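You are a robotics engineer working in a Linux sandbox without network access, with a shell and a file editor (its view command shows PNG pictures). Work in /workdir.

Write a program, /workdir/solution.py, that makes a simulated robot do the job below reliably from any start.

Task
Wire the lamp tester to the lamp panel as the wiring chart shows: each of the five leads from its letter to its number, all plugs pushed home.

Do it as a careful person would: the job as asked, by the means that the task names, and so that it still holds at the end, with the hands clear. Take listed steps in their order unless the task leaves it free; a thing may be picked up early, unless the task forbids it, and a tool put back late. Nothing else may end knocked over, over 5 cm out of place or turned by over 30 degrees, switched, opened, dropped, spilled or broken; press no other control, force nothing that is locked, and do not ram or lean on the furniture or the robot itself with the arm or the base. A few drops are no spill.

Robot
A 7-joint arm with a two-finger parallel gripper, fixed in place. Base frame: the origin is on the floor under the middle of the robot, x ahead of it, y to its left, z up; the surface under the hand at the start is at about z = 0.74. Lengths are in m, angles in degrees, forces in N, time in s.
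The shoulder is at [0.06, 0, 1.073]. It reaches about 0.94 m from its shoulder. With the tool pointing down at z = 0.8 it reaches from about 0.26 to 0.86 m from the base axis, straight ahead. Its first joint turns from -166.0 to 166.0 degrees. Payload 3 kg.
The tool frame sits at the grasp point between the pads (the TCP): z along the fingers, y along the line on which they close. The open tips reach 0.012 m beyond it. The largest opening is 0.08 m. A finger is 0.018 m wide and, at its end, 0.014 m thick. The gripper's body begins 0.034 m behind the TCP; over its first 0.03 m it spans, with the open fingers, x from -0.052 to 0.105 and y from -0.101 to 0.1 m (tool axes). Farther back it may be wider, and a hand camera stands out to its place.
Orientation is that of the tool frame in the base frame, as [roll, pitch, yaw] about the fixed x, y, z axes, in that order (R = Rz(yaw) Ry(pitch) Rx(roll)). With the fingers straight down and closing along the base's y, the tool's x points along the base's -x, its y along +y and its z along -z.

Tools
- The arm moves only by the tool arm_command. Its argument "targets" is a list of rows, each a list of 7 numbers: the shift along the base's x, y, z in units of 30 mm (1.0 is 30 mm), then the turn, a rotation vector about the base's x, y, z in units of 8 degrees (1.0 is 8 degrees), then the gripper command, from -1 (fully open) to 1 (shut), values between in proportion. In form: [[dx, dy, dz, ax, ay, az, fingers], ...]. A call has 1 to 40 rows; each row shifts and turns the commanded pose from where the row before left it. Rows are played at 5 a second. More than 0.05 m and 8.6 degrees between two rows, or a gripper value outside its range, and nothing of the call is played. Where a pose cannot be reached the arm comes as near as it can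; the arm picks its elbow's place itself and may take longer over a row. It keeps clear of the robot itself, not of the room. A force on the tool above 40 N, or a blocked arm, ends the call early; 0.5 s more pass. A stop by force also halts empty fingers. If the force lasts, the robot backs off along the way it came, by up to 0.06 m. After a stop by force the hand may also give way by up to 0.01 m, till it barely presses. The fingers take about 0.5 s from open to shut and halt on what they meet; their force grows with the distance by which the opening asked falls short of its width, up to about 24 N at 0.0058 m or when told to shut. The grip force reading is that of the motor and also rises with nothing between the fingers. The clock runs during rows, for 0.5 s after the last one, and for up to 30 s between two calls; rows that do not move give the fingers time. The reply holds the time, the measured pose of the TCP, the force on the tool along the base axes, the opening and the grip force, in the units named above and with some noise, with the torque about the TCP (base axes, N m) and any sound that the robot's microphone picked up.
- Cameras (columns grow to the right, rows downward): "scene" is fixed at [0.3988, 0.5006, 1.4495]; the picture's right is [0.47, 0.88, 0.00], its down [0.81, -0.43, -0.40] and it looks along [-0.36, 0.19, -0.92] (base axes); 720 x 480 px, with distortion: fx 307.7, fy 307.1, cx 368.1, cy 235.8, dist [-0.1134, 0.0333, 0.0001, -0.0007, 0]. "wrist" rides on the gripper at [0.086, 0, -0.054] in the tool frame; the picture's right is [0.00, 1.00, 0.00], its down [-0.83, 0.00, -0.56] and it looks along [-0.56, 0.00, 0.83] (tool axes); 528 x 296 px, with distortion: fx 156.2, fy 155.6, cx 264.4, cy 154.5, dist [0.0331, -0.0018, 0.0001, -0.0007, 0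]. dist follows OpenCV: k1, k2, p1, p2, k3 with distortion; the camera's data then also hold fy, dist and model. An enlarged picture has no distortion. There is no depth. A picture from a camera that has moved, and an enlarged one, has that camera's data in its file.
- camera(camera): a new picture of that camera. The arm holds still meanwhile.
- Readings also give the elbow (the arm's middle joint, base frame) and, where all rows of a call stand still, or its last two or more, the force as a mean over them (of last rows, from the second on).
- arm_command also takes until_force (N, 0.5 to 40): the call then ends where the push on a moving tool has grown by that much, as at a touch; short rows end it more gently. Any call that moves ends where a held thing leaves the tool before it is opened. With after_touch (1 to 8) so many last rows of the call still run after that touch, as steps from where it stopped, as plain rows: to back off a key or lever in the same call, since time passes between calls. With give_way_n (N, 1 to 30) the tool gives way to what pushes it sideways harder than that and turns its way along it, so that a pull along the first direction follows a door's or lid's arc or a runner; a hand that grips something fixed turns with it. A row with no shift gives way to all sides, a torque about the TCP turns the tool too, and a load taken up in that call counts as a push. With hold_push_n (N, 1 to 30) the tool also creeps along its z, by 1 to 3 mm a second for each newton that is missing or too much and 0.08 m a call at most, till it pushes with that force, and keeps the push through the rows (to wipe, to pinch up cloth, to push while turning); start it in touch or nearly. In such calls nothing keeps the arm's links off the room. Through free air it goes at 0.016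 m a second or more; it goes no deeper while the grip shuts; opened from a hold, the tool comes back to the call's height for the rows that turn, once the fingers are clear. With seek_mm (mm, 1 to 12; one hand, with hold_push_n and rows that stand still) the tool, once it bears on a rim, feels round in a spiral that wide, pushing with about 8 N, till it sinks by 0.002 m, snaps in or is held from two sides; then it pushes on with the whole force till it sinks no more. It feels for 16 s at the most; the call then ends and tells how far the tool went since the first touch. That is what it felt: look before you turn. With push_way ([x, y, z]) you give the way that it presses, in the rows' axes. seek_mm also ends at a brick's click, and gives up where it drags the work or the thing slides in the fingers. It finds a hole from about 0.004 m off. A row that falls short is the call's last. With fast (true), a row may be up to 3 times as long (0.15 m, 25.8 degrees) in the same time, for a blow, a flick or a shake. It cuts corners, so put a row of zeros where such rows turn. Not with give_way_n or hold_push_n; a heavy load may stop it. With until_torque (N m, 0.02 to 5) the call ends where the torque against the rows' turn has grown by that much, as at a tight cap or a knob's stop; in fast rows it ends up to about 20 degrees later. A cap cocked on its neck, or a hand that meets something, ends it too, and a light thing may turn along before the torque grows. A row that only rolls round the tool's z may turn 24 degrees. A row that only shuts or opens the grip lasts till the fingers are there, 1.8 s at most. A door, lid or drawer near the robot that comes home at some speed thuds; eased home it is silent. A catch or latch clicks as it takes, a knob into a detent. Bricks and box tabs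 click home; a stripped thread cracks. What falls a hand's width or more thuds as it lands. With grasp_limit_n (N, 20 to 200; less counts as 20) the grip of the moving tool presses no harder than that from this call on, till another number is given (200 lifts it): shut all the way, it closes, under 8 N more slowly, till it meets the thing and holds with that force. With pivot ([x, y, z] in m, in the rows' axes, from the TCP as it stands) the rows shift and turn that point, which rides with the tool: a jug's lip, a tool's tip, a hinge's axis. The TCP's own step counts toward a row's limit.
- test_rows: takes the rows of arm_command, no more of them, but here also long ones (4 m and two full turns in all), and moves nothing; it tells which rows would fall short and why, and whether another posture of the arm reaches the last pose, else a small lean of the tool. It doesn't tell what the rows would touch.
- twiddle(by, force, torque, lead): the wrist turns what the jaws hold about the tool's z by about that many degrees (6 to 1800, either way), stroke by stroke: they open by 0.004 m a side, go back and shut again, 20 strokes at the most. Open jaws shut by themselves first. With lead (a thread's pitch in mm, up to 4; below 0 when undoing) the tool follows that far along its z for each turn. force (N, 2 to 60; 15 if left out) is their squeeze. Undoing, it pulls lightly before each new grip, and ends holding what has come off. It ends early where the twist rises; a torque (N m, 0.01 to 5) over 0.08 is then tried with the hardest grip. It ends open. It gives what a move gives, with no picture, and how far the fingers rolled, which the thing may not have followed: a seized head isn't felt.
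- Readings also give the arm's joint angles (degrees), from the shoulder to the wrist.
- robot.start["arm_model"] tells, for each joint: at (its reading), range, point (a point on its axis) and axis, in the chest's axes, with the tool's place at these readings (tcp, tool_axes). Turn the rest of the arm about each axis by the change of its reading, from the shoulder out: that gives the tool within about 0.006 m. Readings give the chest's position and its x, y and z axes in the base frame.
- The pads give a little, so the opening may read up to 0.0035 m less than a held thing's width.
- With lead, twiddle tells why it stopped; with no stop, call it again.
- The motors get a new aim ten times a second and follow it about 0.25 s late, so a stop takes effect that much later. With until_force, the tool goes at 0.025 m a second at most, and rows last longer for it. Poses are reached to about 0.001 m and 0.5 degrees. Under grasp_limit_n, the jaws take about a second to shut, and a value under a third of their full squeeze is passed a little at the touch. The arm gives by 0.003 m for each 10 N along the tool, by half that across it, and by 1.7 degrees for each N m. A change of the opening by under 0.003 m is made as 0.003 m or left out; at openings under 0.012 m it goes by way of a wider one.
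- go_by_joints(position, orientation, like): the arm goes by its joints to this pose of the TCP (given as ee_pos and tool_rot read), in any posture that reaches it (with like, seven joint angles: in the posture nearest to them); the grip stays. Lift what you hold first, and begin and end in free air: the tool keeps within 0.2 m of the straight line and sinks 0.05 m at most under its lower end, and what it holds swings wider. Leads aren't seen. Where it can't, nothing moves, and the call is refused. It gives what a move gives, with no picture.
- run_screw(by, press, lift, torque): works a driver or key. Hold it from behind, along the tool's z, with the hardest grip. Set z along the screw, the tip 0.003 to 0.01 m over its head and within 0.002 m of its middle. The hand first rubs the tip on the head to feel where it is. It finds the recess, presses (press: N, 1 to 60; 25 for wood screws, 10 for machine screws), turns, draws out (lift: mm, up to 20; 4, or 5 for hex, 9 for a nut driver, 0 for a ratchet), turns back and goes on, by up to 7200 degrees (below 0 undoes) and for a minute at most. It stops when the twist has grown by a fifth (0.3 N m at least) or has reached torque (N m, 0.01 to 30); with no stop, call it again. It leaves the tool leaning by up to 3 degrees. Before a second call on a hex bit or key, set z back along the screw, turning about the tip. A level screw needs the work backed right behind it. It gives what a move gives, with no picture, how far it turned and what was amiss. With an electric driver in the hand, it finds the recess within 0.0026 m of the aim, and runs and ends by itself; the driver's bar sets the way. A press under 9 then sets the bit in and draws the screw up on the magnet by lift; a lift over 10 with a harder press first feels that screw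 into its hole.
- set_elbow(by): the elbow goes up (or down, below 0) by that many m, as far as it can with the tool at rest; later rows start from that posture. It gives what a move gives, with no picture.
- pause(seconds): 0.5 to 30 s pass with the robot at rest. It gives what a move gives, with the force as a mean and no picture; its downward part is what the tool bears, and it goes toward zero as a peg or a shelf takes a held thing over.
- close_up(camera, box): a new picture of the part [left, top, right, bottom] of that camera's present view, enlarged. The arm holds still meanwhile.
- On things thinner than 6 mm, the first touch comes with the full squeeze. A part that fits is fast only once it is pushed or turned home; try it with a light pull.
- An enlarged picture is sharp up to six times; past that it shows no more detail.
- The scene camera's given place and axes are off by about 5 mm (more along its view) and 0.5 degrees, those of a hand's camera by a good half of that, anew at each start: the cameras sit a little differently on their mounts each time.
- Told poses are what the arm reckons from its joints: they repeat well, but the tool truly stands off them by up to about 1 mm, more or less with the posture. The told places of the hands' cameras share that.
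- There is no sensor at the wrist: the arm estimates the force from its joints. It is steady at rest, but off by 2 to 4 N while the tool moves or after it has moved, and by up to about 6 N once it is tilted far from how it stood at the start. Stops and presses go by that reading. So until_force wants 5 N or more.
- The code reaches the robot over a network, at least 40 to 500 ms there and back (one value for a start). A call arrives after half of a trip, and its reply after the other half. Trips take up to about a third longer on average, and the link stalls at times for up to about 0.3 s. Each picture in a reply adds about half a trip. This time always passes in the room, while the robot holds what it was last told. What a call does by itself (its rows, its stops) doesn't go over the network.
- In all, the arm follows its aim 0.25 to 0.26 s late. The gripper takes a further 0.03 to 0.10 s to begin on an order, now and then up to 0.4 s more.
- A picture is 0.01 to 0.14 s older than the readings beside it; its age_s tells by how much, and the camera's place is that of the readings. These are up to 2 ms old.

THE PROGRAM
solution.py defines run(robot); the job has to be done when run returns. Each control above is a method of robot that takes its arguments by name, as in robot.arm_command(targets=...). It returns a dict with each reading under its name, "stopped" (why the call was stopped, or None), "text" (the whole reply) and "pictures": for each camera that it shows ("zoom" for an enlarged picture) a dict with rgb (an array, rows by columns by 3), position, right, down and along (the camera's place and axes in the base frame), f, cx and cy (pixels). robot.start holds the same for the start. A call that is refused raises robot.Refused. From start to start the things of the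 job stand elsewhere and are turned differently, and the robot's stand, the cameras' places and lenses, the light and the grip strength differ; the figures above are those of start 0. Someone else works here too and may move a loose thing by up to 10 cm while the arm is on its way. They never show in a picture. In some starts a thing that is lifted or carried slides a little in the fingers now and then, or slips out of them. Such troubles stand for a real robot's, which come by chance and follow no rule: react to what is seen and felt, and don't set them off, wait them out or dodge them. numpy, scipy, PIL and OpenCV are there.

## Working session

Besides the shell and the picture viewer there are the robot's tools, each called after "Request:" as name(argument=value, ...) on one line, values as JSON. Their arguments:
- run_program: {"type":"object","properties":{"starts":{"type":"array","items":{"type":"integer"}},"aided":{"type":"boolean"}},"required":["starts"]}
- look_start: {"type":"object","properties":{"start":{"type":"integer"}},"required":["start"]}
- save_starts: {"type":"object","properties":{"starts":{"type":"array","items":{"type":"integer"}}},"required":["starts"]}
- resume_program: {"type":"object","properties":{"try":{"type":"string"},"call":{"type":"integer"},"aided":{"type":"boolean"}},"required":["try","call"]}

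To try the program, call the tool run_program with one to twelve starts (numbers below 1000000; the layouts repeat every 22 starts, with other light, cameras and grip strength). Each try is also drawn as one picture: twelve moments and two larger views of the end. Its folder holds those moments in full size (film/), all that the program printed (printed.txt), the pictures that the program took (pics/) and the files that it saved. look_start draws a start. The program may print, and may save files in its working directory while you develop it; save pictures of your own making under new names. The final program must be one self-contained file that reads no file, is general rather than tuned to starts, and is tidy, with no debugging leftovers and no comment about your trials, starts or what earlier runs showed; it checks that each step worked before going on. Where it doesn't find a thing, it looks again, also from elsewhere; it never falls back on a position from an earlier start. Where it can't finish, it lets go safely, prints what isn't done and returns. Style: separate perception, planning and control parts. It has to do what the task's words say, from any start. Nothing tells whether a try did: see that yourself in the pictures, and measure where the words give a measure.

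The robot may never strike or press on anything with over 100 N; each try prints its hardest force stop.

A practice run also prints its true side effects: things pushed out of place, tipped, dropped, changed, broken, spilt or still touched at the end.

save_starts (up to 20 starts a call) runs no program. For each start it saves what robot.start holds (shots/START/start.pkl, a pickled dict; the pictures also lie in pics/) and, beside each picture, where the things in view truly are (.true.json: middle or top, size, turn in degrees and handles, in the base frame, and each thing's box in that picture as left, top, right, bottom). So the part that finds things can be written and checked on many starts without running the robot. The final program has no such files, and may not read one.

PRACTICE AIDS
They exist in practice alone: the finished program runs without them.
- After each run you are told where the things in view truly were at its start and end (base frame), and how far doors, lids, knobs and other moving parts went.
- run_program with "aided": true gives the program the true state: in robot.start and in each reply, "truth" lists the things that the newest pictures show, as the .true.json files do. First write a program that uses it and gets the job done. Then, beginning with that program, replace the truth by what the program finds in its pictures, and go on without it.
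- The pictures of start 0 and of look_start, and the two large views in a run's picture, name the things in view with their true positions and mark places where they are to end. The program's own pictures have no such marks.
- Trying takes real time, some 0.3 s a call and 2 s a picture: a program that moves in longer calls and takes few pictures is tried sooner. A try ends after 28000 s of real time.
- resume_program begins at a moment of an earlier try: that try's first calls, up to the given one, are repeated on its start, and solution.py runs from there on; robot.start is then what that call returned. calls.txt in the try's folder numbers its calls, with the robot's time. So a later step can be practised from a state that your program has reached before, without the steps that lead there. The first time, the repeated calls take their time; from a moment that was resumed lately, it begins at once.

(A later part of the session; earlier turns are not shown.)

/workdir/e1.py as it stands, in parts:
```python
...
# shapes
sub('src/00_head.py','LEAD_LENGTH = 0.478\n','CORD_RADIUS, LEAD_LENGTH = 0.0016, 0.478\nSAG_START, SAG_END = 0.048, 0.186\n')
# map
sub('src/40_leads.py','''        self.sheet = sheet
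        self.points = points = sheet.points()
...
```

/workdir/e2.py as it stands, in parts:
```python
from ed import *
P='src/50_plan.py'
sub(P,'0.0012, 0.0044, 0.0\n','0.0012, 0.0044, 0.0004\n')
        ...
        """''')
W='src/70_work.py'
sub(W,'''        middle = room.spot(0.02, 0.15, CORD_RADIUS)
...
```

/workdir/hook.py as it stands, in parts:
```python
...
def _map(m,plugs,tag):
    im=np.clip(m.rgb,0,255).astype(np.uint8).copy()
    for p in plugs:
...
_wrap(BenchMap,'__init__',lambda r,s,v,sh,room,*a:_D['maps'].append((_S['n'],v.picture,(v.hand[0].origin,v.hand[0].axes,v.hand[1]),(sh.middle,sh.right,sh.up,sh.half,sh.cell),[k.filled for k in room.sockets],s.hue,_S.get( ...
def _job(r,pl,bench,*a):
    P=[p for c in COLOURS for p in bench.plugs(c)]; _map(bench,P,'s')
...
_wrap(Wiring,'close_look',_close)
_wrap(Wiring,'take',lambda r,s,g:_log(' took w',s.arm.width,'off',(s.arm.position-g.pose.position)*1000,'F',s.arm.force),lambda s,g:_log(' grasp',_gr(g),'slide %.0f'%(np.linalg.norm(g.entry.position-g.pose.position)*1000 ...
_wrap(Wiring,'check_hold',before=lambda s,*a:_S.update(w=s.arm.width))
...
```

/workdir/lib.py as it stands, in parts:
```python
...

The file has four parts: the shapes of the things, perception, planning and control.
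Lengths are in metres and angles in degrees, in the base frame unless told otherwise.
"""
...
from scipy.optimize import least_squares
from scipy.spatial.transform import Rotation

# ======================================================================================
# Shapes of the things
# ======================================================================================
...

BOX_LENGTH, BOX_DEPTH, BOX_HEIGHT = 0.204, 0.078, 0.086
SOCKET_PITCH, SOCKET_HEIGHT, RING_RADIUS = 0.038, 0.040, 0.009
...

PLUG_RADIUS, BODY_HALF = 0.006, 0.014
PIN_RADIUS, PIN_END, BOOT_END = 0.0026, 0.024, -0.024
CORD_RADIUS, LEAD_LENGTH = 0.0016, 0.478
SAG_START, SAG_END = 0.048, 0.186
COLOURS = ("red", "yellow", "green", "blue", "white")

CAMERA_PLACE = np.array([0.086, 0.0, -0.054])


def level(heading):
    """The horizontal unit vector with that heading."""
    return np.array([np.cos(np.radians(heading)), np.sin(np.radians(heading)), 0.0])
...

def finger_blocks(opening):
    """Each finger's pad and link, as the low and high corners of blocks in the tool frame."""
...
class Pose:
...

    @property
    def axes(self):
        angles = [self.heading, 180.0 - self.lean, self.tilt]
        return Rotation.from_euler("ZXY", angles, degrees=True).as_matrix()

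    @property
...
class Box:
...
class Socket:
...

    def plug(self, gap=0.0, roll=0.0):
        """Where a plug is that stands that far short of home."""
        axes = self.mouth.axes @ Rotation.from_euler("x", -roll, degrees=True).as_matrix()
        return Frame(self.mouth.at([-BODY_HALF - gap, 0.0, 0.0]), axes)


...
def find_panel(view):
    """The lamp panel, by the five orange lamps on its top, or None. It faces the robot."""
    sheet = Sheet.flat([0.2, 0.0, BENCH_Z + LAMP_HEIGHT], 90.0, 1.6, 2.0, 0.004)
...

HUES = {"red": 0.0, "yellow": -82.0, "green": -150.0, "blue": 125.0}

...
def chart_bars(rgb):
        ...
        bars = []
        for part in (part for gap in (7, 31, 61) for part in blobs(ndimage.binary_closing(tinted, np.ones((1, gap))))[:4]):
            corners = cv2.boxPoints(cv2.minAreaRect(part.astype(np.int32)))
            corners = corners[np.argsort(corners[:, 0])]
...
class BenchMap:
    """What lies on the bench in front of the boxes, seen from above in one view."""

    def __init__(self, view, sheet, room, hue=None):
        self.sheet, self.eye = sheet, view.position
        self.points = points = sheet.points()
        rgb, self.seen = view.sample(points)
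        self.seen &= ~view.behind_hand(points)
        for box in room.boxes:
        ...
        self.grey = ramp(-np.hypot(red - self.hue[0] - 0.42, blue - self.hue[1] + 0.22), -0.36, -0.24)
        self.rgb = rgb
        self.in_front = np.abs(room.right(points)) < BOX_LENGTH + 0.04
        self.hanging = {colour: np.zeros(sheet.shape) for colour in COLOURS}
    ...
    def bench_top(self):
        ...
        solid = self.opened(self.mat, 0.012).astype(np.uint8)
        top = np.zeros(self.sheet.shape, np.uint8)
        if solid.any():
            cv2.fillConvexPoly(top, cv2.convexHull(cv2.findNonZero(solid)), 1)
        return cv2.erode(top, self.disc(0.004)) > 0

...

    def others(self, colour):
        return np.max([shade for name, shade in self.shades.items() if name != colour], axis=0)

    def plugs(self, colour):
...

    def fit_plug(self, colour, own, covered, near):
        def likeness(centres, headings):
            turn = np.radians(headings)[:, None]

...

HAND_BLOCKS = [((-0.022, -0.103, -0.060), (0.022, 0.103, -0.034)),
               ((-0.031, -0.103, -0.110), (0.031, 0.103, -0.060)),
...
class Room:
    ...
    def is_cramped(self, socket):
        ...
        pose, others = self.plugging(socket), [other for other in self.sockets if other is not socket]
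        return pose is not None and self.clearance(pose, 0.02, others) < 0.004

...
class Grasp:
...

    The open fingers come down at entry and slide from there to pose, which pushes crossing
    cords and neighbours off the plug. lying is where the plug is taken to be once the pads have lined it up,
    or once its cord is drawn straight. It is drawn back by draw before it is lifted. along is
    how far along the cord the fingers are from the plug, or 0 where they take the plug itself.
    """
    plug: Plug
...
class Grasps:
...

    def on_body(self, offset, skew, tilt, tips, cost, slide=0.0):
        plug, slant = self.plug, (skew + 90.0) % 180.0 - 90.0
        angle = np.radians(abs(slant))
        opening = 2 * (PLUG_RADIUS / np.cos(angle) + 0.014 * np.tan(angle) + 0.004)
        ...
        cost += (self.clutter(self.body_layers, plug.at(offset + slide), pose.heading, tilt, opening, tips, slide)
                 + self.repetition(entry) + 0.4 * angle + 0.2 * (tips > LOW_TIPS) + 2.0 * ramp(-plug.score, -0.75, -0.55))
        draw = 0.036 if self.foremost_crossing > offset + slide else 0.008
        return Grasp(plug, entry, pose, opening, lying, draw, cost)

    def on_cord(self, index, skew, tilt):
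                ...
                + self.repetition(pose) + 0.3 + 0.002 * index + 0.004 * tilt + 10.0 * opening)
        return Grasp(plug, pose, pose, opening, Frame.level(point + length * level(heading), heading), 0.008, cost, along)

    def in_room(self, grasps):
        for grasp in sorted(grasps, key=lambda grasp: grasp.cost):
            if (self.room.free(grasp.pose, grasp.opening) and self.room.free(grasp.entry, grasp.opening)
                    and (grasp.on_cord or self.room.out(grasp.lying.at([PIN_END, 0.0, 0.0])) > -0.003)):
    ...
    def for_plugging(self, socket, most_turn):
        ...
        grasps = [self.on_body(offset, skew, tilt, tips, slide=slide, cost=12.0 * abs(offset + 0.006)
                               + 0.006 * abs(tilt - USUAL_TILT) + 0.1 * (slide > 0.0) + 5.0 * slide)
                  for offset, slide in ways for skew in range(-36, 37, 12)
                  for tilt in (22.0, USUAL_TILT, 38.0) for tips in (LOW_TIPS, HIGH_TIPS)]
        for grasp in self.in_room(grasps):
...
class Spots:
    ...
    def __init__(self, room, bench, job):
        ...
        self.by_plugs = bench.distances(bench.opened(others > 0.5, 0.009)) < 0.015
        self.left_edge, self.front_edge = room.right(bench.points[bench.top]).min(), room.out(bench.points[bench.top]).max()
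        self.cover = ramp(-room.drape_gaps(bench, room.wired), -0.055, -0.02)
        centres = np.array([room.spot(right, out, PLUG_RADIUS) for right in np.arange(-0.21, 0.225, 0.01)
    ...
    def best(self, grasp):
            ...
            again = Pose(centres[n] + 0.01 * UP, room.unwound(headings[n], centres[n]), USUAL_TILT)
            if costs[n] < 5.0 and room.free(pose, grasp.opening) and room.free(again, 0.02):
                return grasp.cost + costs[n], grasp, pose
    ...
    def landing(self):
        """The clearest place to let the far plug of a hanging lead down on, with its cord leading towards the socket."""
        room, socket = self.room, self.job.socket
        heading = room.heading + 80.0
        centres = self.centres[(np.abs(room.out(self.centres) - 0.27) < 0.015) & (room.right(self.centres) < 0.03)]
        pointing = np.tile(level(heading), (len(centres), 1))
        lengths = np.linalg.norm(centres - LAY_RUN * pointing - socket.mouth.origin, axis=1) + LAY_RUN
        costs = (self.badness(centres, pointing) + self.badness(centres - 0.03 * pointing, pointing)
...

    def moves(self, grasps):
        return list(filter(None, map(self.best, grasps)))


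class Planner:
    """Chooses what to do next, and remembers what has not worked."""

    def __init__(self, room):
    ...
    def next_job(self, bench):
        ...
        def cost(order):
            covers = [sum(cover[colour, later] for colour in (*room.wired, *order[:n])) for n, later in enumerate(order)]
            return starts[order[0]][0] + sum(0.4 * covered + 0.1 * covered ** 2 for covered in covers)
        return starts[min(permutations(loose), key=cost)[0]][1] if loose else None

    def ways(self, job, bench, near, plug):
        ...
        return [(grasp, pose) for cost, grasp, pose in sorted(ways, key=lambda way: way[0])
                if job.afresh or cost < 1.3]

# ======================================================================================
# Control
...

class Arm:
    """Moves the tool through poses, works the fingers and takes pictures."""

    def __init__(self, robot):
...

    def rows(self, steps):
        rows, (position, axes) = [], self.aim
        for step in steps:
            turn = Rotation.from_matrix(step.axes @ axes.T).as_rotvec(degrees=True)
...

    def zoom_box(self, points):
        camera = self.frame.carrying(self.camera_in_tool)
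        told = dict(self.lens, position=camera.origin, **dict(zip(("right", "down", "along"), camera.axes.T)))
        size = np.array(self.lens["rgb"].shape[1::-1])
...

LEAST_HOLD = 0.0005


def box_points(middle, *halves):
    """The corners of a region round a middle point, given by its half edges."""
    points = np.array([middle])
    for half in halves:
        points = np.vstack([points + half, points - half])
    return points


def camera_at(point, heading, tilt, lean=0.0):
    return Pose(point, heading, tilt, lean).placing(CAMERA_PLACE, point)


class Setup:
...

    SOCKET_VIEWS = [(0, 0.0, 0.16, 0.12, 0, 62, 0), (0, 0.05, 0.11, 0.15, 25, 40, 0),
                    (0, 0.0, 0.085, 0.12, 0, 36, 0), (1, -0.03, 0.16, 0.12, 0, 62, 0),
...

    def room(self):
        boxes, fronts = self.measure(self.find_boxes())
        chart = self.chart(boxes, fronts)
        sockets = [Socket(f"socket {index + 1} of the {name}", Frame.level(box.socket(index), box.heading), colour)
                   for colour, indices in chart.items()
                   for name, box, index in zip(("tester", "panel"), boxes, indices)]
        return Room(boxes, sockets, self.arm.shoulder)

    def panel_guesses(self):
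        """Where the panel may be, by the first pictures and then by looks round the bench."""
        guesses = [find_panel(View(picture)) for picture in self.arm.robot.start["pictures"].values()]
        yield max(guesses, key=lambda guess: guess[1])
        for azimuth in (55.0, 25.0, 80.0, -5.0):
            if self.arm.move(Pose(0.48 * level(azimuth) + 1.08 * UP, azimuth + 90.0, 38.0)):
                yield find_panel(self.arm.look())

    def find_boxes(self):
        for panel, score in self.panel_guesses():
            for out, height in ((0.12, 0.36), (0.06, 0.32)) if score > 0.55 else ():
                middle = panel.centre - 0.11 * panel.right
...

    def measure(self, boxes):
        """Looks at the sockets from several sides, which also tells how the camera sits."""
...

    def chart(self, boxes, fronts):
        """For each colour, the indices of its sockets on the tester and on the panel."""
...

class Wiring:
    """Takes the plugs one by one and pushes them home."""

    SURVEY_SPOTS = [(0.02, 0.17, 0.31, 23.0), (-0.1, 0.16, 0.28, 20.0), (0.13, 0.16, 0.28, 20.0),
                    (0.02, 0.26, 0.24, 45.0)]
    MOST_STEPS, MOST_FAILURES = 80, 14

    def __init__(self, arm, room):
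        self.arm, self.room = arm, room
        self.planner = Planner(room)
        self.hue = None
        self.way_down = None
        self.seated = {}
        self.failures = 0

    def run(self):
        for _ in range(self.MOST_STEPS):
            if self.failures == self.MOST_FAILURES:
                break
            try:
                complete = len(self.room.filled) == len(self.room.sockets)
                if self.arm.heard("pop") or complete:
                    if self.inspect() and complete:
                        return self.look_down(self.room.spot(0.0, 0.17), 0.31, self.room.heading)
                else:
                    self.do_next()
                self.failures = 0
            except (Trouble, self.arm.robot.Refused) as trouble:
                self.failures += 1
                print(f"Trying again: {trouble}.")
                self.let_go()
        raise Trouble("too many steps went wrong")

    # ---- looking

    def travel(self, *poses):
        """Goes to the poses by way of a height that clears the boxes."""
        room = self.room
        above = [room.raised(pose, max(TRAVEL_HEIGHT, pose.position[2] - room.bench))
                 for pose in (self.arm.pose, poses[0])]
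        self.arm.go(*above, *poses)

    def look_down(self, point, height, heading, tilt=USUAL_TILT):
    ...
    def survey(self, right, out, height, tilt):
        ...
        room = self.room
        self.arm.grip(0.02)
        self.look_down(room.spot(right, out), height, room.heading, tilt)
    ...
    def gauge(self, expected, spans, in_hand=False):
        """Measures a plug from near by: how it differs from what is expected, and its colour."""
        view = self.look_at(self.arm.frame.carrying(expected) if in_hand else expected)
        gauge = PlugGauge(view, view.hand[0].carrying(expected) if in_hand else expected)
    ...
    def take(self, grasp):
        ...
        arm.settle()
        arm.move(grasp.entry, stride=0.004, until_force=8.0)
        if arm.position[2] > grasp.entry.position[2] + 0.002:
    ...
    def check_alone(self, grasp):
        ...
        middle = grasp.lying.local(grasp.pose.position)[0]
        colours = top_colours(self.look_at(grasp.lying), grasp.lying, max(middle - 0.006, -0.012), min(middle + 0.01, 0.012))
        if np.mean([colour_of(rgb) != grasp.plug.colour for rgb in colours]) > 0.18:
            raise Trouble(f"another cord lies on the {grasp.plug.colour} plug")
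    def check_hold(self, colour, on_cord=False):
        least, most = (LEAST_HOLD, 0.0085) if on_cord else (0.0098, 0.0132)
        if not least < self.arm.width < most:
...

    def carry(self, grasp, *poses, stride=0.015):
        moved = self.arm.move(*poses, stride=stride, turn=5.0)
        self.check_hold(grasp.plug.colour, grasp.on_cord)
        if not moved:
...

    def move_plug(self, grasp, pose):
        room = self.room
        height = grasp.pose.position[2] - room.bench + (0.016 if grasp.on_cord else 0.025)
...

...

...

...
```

```bash
cd /workdir && cat > e4.py <<'E'
from ed import *
H='src/00_head.py'
sub(H,'''The file has four parts: the shapes of the things, perception, planning and control.
Lengths are''','''The hand camera finds the two boxes, measures their sockets and reads the chart. Then each lead is
lifted clear of the others and laid back on top of them, and its plugs are pushed into the panel
and the tester. The job is done when a last look shows all ten plugs home.

The file has four parts: the shapes of the things, perception, planning and control.
Lengths are''')
sub(H,'''BOX_LENGTH, BOX_DEPTH, BOX_HEIGHT = 0.204''','''# A box has a row of five sockets in its front. The panel has a lamp on its top for each of them.
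BOX_LENGTH, BOX_DEPTH, BOX_HEIGHT = 0.204''')
sub(H,'''PLUG_RADIUS, BODY_HALF = 0.006''','''# A plug is measured from the middle of its body: the pin lies ahead and the cord's boot behind.
PLUG_RADIUS, BODY_HALF = 0.006''')
sub(H,'''SAG_START, SAG_END = 0.048, 0.186
COLOURS = ("red", "yellow", "green", "blue", "white")

CAMERA_PLACE''','''COLOURS = ("red", "yellow", "green", "blue", "white")

# How far from its socket a cord begins to sag, and how far from it the cord meets the bench.
SAG_START, SAG_END = 0.048, 0.186

# The hand camera in the tool frame.
CAMERA_PLACE''')
sub(H,'''    def plug(self, gap=0.0, roll=0.0):
        """Where a plug is that stands that far short of home."""
        axes = self.mouth.axes @ Rotation.from_euler("x", -roll, degrees=True).as_matrix()
        return Frame(self.mouth.at([-BODY_HALF - gap, 0.0, 0.0]), axes)
''','''    def plug(self, gap=0.0):
        """Where a plug is that stands that far short of home."""
        return Frame(self.mouth.at([-BODY_HALF - gap, 0.0, 0.0]), self.mouth.axes)
''')
sub(H,'''def finger_blocks(opening):''','''def box_points(middle, *halves):
    """The corners of a region round a middle point, given by its half edges."""
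    points = np.array([middle])
    for half in halves:
        points = np.vstack([points + half, points - half])
    return points


def finger_blocks(opening):''')

B='src/20_boxes.py'
sub(B,'''"""The lamp panel, by the five orange lamps on its top, or None. It faces the robot."""''',
 '''"""The lamp panel, by the five orange lamps on its top, or None; and how well they match. It faces the robot."""''')

C='src/30_chart.py'
sub(C,'''HUES = {''','''# The directions in which the leads' colours lie from grey, in the plane of hue_logs.
HUES = {''')
sub(C,'''        for part in (part for gap in (7, 31, 61) for part in blobs(ndimage.binary_closing(tinted, np.ones((1, gap))))[:4]):
''','''        joined = [ndimage.binary_closing(tinted, np.ones((1, gap))) for gap in (7, 31, 61)]
        for part in (part for mask in joined for part in blobs(mask)[:4]):
''')

L='src/40_leads.py'
sub(L,'''    """What lies on the bench in front of the boxes, seen from above in one view."""
''','''    """What lies on the bench in front of the boxes, seen from above in one view.

    Its layers tell for each cell whether it is seen, lies over the bench's top, shows a foreign thing
    or a grey pin. By colour, shades tell where a lead shows, hanging how high its plugged cord would
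    hang there, and leads over which cells it truly lies.
    """
''')
sub(L,'''        self.rgb = rgb
''','')
sub(L,'''        top = np.zeros(self.sheet.shape, np.uint8)
        if solid.any():
            cv2.fillConvexPoly(top, cv2.convexHull(cv2.findNonZero(solid)), 1)
''','''        if not solid.any():
            raise Trouble("the bench's mat is not in view")
        top = np.zeros(self.sheet.shape, np.uint8)
        cv2.fillConvexPoly(top, cv2.convexHull(cv2.findNonZero(solid)), 1)
''')
sub(L,'''    def others(self, colour):
''','''    def others(self, colour):
        """Where the other leads show."""
''')
sub(L,'''    def fit_plug(self, colour, own, covered, near):
''','''    def fit_plug(self, colour, own, covered, near):
        """The plug that best explains the colour near a point; covered also holds what may lie on it."""
''')

P='src/50_plan.py'
between(P,'HAND_BLOCKS = [','\n\n@cache','''# The gripper's body and its camera, as the low and high corners of blocks in the tool frame.
HAND_BLOCKS = [((-0.022, -0.103, -0.060), (0.022, 0.103, -0.034)),
               ((-0.031, -0.103, -0.110), (0.031, 0.103, -0.060)),
               ((-0.053, -0.025, -0.081), (-0.022, 0.025, -0.045)),
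               ((0.022, -0.018, -0.091), (0.111, 0.018, -0.051))]

# Heights of the TCP over the bench that clear the boxes, and the plugs in their sockets.
TRAVEL_HEIGHT, CARRY_HEIGHT = 0.108, 0.072
# Heights of the finger tips over the bench: at a plug, at one with cords beside it, and at a cord.
LOW_TIPS, HIGH_TIPS, CORD_TIPS = 0.0012, 0.0044, 0.0004
# An opening that takes a plug and still passes between its neighbours in a box.
PLUG_OPENING = 0.02
# How far past home a push aims, as the arm gives under it.
OVERTRAVEL = 0.016

# The tilt at which the camera sees a held plug well, and where the plug then is in the tool frame.
USUAL_TILT = 29.0
USUAL_HOLD = Pose(np.array([-0.006, 0.0, 0.0095]), 0.0, USUAL_TILT).frame.holding(Frame.level(np.zeros(3), 0.0))
TILT_COSTS = {22.0: 0.04, USUAL_TILT: 0.0, 38.0: 0.1}

# A lead with both plugs in runs straight out to a knee at each end, and closes in two legs.
DRAPE_KNEE, DRAPE_LEG = 0.075, 0.167
# The hand's tilt while a lead hangs from it, its height when the far plug meets the bench,
# and the length of cord that is then laid out in line with that plug.
HANG_TILT, HANG_HEIGHT, LAY_RUN = 95.0, 0.478, 0.12
# Places along a plug and the start of its cord that the fingers need to get at.
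TRAIL = np.array([0.0, -0.015, -0.03, -0.045])
''')
sub(P,'''self.clearance(pose, 0.02, others)''','''self.clearance(pose, PLUG_OPENING, others)''')
sub(P,'''    The open fingers come down at entry and slide from there to pose, which pushes crossing
    cords and neighbours off the plug. lying is where the plug is taken to be once the pads have lined it up,
    or once its cord is drawn straight. It is drawn back by draw before it is lifted. along is
    how far along the cord the fingers are from the plug, or 0 where they take the plug itself.
''','''    The open fingers come down at entry and slide from there to pose, which pushes crossing cords
    and neighbours off the plug. lying is where the plug is taken to be once the pads have lined it
    up, or once its cord is drawn straight. It is drawn back by draw before it is lifted. along is
    how far along the cord the fingers are from the plug, or 0 where they take the plug itself.
''')
sub(P,'''    def on_body(self, offset, skew, tilt, tips, cost, slide=0.0):
''','''    def on_body(self, offset, skew, tilt, tips, cost, slide=0.0):
        """The fingers take the plug that far ahead of its middle, turned from it by skew."""
''')
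sub(P,'''                 + self.repetition(entry) + 0.4 * angle + 0.2 * (tips > LOW_TIPS) + 2.0 * ramp(-plug.score, -0.75, -0.55))
''','''                 + self.repetition(entry) + 0.4 * angle + 0.2 * (tips > LOW_TIPS)
                 + 2.0 * ramp(-plug.score, -0.75, -0.55))
''')
sub(P,'''        return Grasp(plug, pose, pose, opening, Frame.level(point + length * level(heading), heading), 0.008, cost, along)
''','''        lying = Frame.level(point + length * level(heading), heading)
        return Grasp(plug, pose, pose, opening, lying, 0.008, cost, along)
''')
sub(P,'''    def in_room(self, grasps):
''','''    def in_room(self, grasps):
        """Those of the grasps for which the hand has room, best first."""
''')
sub(P,'''                               + 0.006 * abs(tilt - USUAL_TILT) + 0.1 * (slide > 0.0) + 5.0 * slide)''',
      '''                               + TILT_COSTS[tilt] + 0.1 * (slide > 0.0) + 5.0 * slide)''')
sub(P,'''for tilt in (22.0, USUAL_TILT, 38.0) for tips''','''for tilt in TILT_COSTS for tips''')
sub(P,'''        self.left_edge, self.front_edge = room.right(bench.points[bench.top]).min(), room.out(bench.points[bench.top]).max()
''','''        self.left_edge = room.right(bench.points[bench.top]).min()
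        self.front_edge = room.out(bench.points[bench.top]).max()
''')
sub(P,'''room.free(again, 0.02)''','''room.free(again, PLUG_OPENING)''')
sub(P,'''        """The clearest place to let the far plug of a hanging lead down on, with its cord leading towards the socket."""
''','''        """The clearest place for the far plug of a hanging lead, with its cord leading towards the socket."""
''')
sub(P,'''        pointing = np.tile(level(heading), (len(centres), 1))
''','''        if not len(centres):
            raise Trouble("no place to lay a lead is in view")
        pointing = np.tile(level(heading), (len(centres), 1))
''')
sub(P,'''    def moves(self, grasps):
''','''    def moves(self, grasps):
        """The best move by each of the grasps that has one."""
''')
sub(P,'''            covers = [sum(cover[colour, later] for colour in (*room.wired, *order[:n])) for n, later in enumerate(order)]
''','''            covers = [sum(cover[colour, later] for colour in (*room.wired, *order[:n]))
                      for n, later in enumerate(order)]
''')
sub(P,'''    """Chooses what to do next, and remembers what has not worked."""
''','''    """Chooses what to do next. It remembers the poses tried, the plugs gone for and those not found there."""
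''')
sub(P,'''                if job.afresh or cost < 1.3]
''','''                if job.afresh or cost < 1.3]

''')

A='src/60_arm.py'
sub(A,'''class Arm:
    """Moves the tool through poses, works the fingers and takes pictures."""
''','''# Forces in N: one that ends a move as a touch, one that seats a plug, and one for feeling it in.
TOUCH_FORCE, PUSH_FORCE, FEEL_FORCE = 8.0, 26.0, 22.0
# The least and most that the opening reads with a cord, and with a plug, between the pads.
CORD_HOLD, PLUG_HOLD = (0.0005, 0.0085), (0.0098, 0.0132)


class Arm:
    """Moves the tool through poses, works the fingers and takes pictures."""
''')
sub(A,'''    def rows(self, steps):
''','''    def rows(self, steps):
        """The rows that lead from the present aim through the steps."""
''')
sub(A,'''    def zoom_box(self, points):
''','''    def zoom_box(self, points):
        """The part of the hand camera's present view that holds the points."""
''')

W='src/70_work.py'
between(W,'LEAST_HOLD = ','def camera_at','')
sub(W,'''def camera_at(point, heading, tilt, lean=0.0):
''','''def camera_at(point, heading, tilt, lean=0.0):
    """The pose that has the hand camera at the point."""
''')
sub(W,'''    SOCKET_VIEWS = [''','''    # The box, the camera's place (right, out, up) from its middle socket, and the turn, tilt and lean.
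    SOCKET_VIEWS = [''')
between(W,'    def room(self):\n        boxes, fronts','    def panel_guesses','''    def room(self):
        """Where something is not made out, it begins again with the camera a little elsewhere."""
        for nudge, steeper in ((0.0, 0.0), (0.015, 6.0), (-0.015, 12.0)):
            try:
                boxes, fronts = self.measure(self.find_boxes(), nudge, steeper)
                chart = self.chart(boxes, fronts)
            except Trouble as trouble:
                print(f"Looking again: {trouble}.")
                continue
            sockets = [Socket(f"socket {index + 1} of the {name}", Frame.level(box.socket(index), box.heading), colour)
                       for colour, indices in chart.items()
                       for name, box, index in zip(("tester", "panel"), boxes, indices)]
            return Room(boxes, sockets, self.arm.shoulder)
        raise Trouble("the boxes and the wiring chart were not made out")

''')
sub(W,'''    def find_boxes(self):
''','''    def find_boxes(self):
        """The tester and the panel, roughly, from a look at where the panel may be."""
''')
between(W,'    def measure(self, boxes):','    def chart(self','''    def measure(self, boxes, nudge, steeper):
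        """Looks at the sockets from several sides, which also tells how the camera sits.

        Gives the boxes as measured and a view of the front of each.
        """
        arm = self.arm
        sightings, fronts, misfit = [], {}, np.inf
        for number, right, out, up, turn, tilt, lean in self.SOCKET_VIEWS:
            box = boxes[number]
            eye = box.centre + (right + nudge) * box.right - out * box.inward + up * UP
            arm.go(camera_at(eye, box.heading + turn, tilt + steeper, lean))
            view = arm.look(box_points(box.centre + 0.012 * UP, 0.105 * box.right, 0.035 * UP))
            pixels = find_sockets(view, box)
            if len(pixels) >= 3:
                sightings.append((view.picture, number, pixels))
                fronts.setdefault(number, view.picture)
                arm.mount, boxes, misfit = adjust(sightings, boxes)
        if len(sightings) < 5 or misfit >= 0.8:
            raise Trouble("the sockets could not be measured")
        return boxes, [View(fronts[number], arm.mount) for number in range(2)]

''')
between(W,'class Wiring:','    def __init__(self, arm, room):','''class Wiring:
    """Takes the plugs one by one and pushes them home.

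    way_down is a pose in which what the fingers carry can be laid down, and seated tells
    what gap was seen at each plug when it was newly home.
    """

    # The camera's place (right, out, height) and the hand's tilt for a view of the whole bench.
    SURVEY_SPOTS = [(0.02, 0.17, 0.31, 23.0), (-0.1, 0.16, 0.28, 20.0), (0.13, 0.16, 0.28, 20.0),
                    (0.02, 0.26, 0.24, 45.0)]
    MOST_STEPS, MOST_FAILURES = 80, 14

''')
between(W,'    def run(self):','    # ---- looking','''    def run(self):
        """Goes on step by step. After a step that went wrong it lets go and looks afresh."""
        for _ in range(self.MOST_STEPS):
            try:
                if self.step():
                    return
                self.failures = 0
            except (Trouble, self.arm.robot.Refused) as trouble:
                print(f"Trying again: {trouble}.")
                self.let_go()
                self.failures += 1
                if self.failures == self.MOST_FAILURES:
                    break
        raise Trouble("too many steps went wrong")

    def step(self):
        """Goes for a plug, or looks at the plugged ones after a pop and at the end; tells whether all is done."""
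        room = self.room
        complete = len(room.filled) == len(room.sockets)
        if not (self.arm.heard("pop") or complete):
            self.do_next()
        elif self.inspect() and complete:
            self.look_down(room.spot(0.0, 0.17), 0.31, room.heading)
            return True
        return False

''')
s=open(W).read()
s=s.replace('until_force=8.0','until_force=TOUCH_FORCE').replace('until_force=26.0','until_force=PUSH_FORCE').replace('hold_push_n=22.0','hold_push_n=FEEL_FORCE').replace('grip(0.02)','grip(PLUG_OPENING)')
open(W,'w').write(s)
sub(W,'''least, most = (LEAST_HOLD, 0.0085) if on_cord else (0.0098, 0.0132)''','''least, most = CORD_HOLD if on_cord else PLUG_HOLD''')
sub(W,'''arm.width > LEAST_HOLD''','''arm.width > CORD_HOLD[0]''')
sub(W,'''        colours = top_colours(self.look_at(grasp.lying), grasp.lying, max(middle - 0.006, -0.012), min(middle + 0.01, 0.012))
''','''        back, front = max(middle - 0.006, -0.012), min(middle + 0.01, 0.012)
        colours = top_colours(self.look_at(grasp.lying), grasp.lying, back, front)
''')
sub(W,'''        """Measures a plug from near by: how it differs from what is expected, and its colour."""
''','''        """Measures a plug from near by: how it differs from what is expected, and its colour or None.

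        With in_hand, the plug is expected in the tool frame.
        """
''')
sub(W,'''    def carry(self, grasp, *poses, stride=0.015):
''','''    def carry(self, grasp, *poses, stride=0.015):
        """Goes through the poses, and makes sure that the lead is still held."""
''')
sub(W,'''    def move_plug(self, grasp, pose):
''','''    def move_plug(self, grasp, pose):
        """Carries the lead low over the bench and lets go in the pose."""
''')
sub(W,'''    def plug_in(self, grasp, socket, landing):
''','''    def plug_in(self, grasp, socket, landing):
        """Brings the held plug to its socket, by way of the landing if there is one, and pushes it home."""
''')
sub(W,'''        """Brings the pin before the socket and pushes; tells whether it snapped in."""''',
      '''        """Brings the pin before the socket and pushes, or feels for the hole; tells whether it snapped in."""''')
sub(W,'''    def release(self, back):
''','''    def release(self, back):
        """Opens the fingers and raises them, that far back from the boxes."""
''')
sub(W,'''    def push_again(self, socket, gap):
''','''    def push_again(self, socket, gap):
        """Takes a plug that stands that far short of home and pushes it in."""
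''')
sub(W,'''        arm.grip(0.022)
''','''        arm.grip(PLUG_OPENING + 0.002)
''')
sub(W,'''        print(f"Not done: {trouble}. Without a plug: {', '.join(missing) or 'none, but not all are seen home'}.")

''','''        print(f"Not done: {trouble}. Without a plug: {', '.join(missing) or 'none, but not all are seen home'}.")
''')
sub('hook.py','''    im=np.clip(m.rgb,0,255)''','''    im=np.clip(m._rgb,0,255)''')
sub('hook.py','''def _job(r,pl,bench,*a):''','''_wrap(BenchMap,'__init__',lambda r,s,v,sh,*a:setattr(s,'_rgb',v.sample(sh.points())[0]))
def _job(r,pl,bench,*a):''')
s=open('hook.py').read()
open('hook.py','w').write('\n\n'+s.lstrip('\n')+'''
FAILSETUP=0
def _fs(r,*a):
    if _S.get('fs',0)<FAILSETUP:
        _S['fs']=_S.get('fs',0)+1; raise Trouble('forced')
_wrap(Setup,'chart',_fs)
_wrap(globals(),'adjust',lambda r,s,b:_log('adjust',len(s),[len(x[2]) for x in s],round(r[2],2),[(k.centre*1000,round(k.heading,2)) for k in r[1]]))
''')
E
python3 e4.py && sh mk.sh && awk 'length>120{print FILENAME": "FNR": "length}' lib.py; python3 - <<'E'
import ast,re
src=open('/workdir/lib.py').read()
t=ast.parse(src)
names=set()
for n in ast.walk(t):
    if isinstance(n,(ast.FunctionDef,ast.ClassDef)): names.add(n.name)
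    elif isinstance(n,ast.Name) and isinstance(n.ctx,ast.Store): names.add(n.id)
    elif isinstance(n,ast.Attribute) and isinstance(n.ctx,ast.Store): names.add(n.attr)
    elif isinstance(n,ast.alias): names.add(n.asname or n.name)
loads=set()
for n in ast.walk(t):
    if isinstance(n,ast.Name) and isinstance(n.ctx,ast.Load): loads.add(n.id)
    elif isinstance(n,ast.Attribute) and isinstance(n.ctx,ast.Load): loads.add(n.attr)
print('never read:',sorted(names-loads))
# locals / args never read within their function
for f in ast.walk(t):
    if isinstance(f,ast.FunctionDef):
        st={n.id for n in ast.walk(f) if isinstance(n,ast.Name) and isinstance(n.ctx,ast.Store)}|{a.arg for a in f.args.args}
        ld={n.id for n in ast.walk(f) if isinstance(n,ast.Name) and isinstance(n.ctx,ast.Load)}
        u=st-ld-{'_','self'}
        if u: print(f.name,u)
import builtins
glob={n for n in dir(builtins)}|names|{a.arg for f in ast.walk(t) if isinstance(f,(ast.FunctionDef,ast.Lambda)) for a in f.args.args+f.args.kwonlyargs+[x for x in (f.args.vararg,f.args.kwarg) if x]}|{h.name for h in ast.walk(t) if isinstance(h,ast.ExceptHandler)}
print('undefined:',{n.id for n in ast.walk(t) if isinstance(n,ast.Name)}-glob)
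E
grep -n -B3 -A3 '^# ====' lib.py | grep -c . ; python3 - <<'E'
import re
s=open('/workdir/lib.py').read().split('\n')
# blank-line conventions before top-level defs / banners
for i,l in enumerate(s):
    if re.match(r'(def |class |@|# ====|# ---- )',l) and not re.match(r'(@|# )',s[i-1]):
        k=0
        while s[i-1-k]=='': k+=1
        if k!=2 and not s[i-1-k].startswith('# '): print(i+1,k,l[:60])
print(repr('\n'.join(s[-3:])[-80:]))
E
```

```text
never read: ['_', '__init__', 'force']
undefined: set()
39
17 1 # ==========================================================
1373 1 # ==========================================================
'}. Without a plug: {\', \'.join(missing) or \'none, but not all are seen home\'}.")\n'Traceback (most recent call last):
  File "/workdir/e4.py", line 320, in <module>
    sub(W,'''        print(f"Not done: {trouble}. Without a plug: {', '.join(missing) or 'none, but not all are seen home'}.")
    ~~~^^^^^^^^^^^^^^^^^^^^^^^^^^^^^^^^^^^^^^^^^^^^^^^^^^^^^^^^^^^^^^^^^^^^^^^^^^^^^^^^^^^^^^^^^^^^^^^^^^^^^^^^^^^^^^^^^^^^^^^
    
    
    ''','''        print(f"Not done: {trouble}. Without a plug: {', '.join(missing) or 'none, but not all are seen home'}.")
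    ^^^^^^^^^^^^^^^^^^^^^^^^^^^^^^^^^^^^^^^^^^^^^^^^^^^^^^^^^^^^^^^^^^^^^^^^^^^^^^^^^^^^^^^^^^^^^^^^^^^^^^^^^^^^^^^^^^^^^^^^
    ''')
    ^^^^
  File "/workdir/ed.py", line 3, in sub
    s=open(path).read(); assert s.count(old)==1,(path,s.count(old),old); open(path,'w').write(s.replace(old,new))
                                ^^^^^^^^^^^^^^^
AssertionError: ('/workdir/src/70_work.py', 0, '        print(f"Not done: {trouble}. Without a plug: {\', \'.join(missing) or \'none, but not all are seen home\'}.")\n\n')
```

```bash
cd /workdir && cat > e5.py <<'E'
from ed import *
sub('hook.py','''    im=np.clip(m.rgb,0,255)''','''    im=np.clip(m._rgb,0,255)''')
sub('hook.py','''def _job(r,pl,bench,*a):''','''_wrap(BenchMap,'__init__',lambda r,s,v,sh,*a:setattr(s,'_rgb',v.sample(sh.points())[0]))
def _job(r,pl,bench,*a):''')
s=open('hook.py').read()
open('hook.py','w').write('\n\n'+s.lstrip('\n').replace('s.arm.force','np.array(s.arm.reply["ft_force"])')+'''
FAILSETUP=2
def _fs(r,*a):
    if _S.get('fs',0)<FAILSETUP:
        _S['fs']=_S.get('fs',0)+1; raise Trouble('forced')
_wrap(Setup,'chart',_fs)
_wrap(globals(),'adjust',lambda r,s,b:len(s)>4 and _log('adjust',len(s),[len(x[2]) for x in s],round(r[2],2),[(k.centre*1000,round(k.heading,2)) for k in r[1]]))
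''')
sub('src/60_arm.py','''    @property
    def force(self):
        return np.array(self.reply["ft_force"], float)

''','')
sub('src/00_head.py','''import Rotation

# ====''','''import Rotation


# ====''')
E
python3 e5.py && sh mk.sh && cat > lint.py <<'E'
import ast,re,builtins,sys
src=open('/workdir/lib.py').read()
t=ast.parse(src)
names=set()
for n in ast.walk(t):
    if isinstance(n,(ast.FunctionDef,ast.ClassDef)): names.add(n.name)
    elif isinstance(n,ast.Name) and isinstance(n.ctx,ast.Store): names.add(n.id)
    elif isinstance(n,ast.Attribute) and isinstance(n.ctx,ast.Store): names.add(n.attr)
    elif isinstance(n,ast.alias): names.add(n.asname or n.name)
loads=set()
for n in ast.walk(t):
    if isinstance(n,ast.Name) and isinstance(n.ctx,ast.Load): loads.add(n.id)
    elif isinstance(n,ast.Attribute) and isinstance(n.ctx,ast.Load): loads.add(n.attr)
print('never read:',sorted(names-loads))
for f in ast.walk(t):
    if isinstance(f,ast.FunctionDef):
        st={n.id for n in ast.walk(f) if isinstance(n,ast.Name) and isinstance(n.ctx,ast.Store)}|{a.arg for a in f.args.args}
        ld={n.id for n in ast.walk(f) if isinstance(n,ast.Name) and isinstance(n.ctx,ast.Load)}
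        u=st-ld-{'_','self'}
        if u: print(f.name,u)
glob={n for n in dir(builtins)}|names|{a.arg for f in ast.walk(t) if isinstance(f,(ast.FunctionDef,ast.Lambda)) for a in f.args.args+f.args.kwonlyargs+[x for x in (f.args.vararg,f.args.kwarg) if x]}|{h.name for h in ast.walk(t) if isinstance(h,ast.ExceptHandler)}
print('undefined:',{n.id for n in ast.walk(t) if isinstance(n,ast.Name)}-glob)
s=src.split('\n')
for i,l in enumerate(s):
    if len(l)>120: print('long',i+1,len(l),l.strip()[:70])
    if l!=l.rstrip(): print('trailing',i+1)
    if re.match(r'(def |class |@|# ====|# ---- )',l) and not re.match(r'(@|# )',s[i-1]):
        k=0
        while s[i-1-k]=='': k+=1
        if k!=2 and not s[i-1-k].startswith('# '): print('blank',i+1,k,l[:60])
print(len(s),'lines')
E
python3 lint.py; python3 -c "import solution"; diff -r src_028 src | grep -c '^[<>]'
```

```text
never read: ['_', '__init__']
undefined: set()
long 2017 122 arm.move(room.raised(arm.pose, self.way_down.position[2] - room.bench)
2033 lines
252
```

```bash
cd /workdir && python3 - <<'E'
from ed import *
sub('src/70_work.py','''            height = max(clear.position[2], self.way_down.position[2] + 0.02) - room.bench
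''','''            low = self.way_down.position[2] - room.bench
            height = max(clear.position[2] - room.bench, low + 0.02)
''')
sub('src/70_work.py','''room.raised(arm.pose, self.way_down.position[2] - room.bench)''','''room.raised(arm.pose, low)''')
E
sh mk.sh && python3 lint.py && python3 -c "import solution" && sed -n '/def let_go/,$p' src/70_work.py
```

```text
never read: ['_', '__init__']
undefined: set()
2034 lines
    def let_go(self):
        """Lays down what the fingers still hold, and raises the hand clear."""
        arm, room = self.arm, self.room
        if self.way_down is not None and arm.width > CORD_HOLD[0]:
            clear = arm.pose.shifted(level(room.heading) * min(room.out(arm.position) - 0.075, 0.0))
            low = self.way_down.position[2] - room.bench
            height = max(clear.position[2] - room.bench, low + 0.02)
            arm.move(clear, room.raised(clear, height), room.raised(self.way_down, height), stride=0.015, turn=5.0)
            arm.move(room.raised(arm.pose, low), stride=0.005, until_force=TOUCH_FORCE)
        self.way_down = None
        arm.grip(PLUG_OPENING + 0.002)
        if not arm.move(room.raised(arm.pose, max(TRAVEL_HEIGHT, arm.position[2] - room.bench)), stride=0.015):
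            arm.move(replace(arm.pose, position=room.spot(0.0, 0.17, 0.2)), stride=0.015)


def run(robot):
    arm, room = Arm(robot), None
    try:
        room = Setup(arm).room()
        Wiring(arm, room).run()
        print("All five leads are plugged in as the chart shows.")
    except (Trouble, robot.Refused) as trouble:
        missing = [socket.name for socket in room.sockets if not socket.filled] if room else ["all sockets"]
        print(f"Not done: {trouble}. Without a plug: {', '.join(missing) or 'none, but not all are seen home'}.")
```

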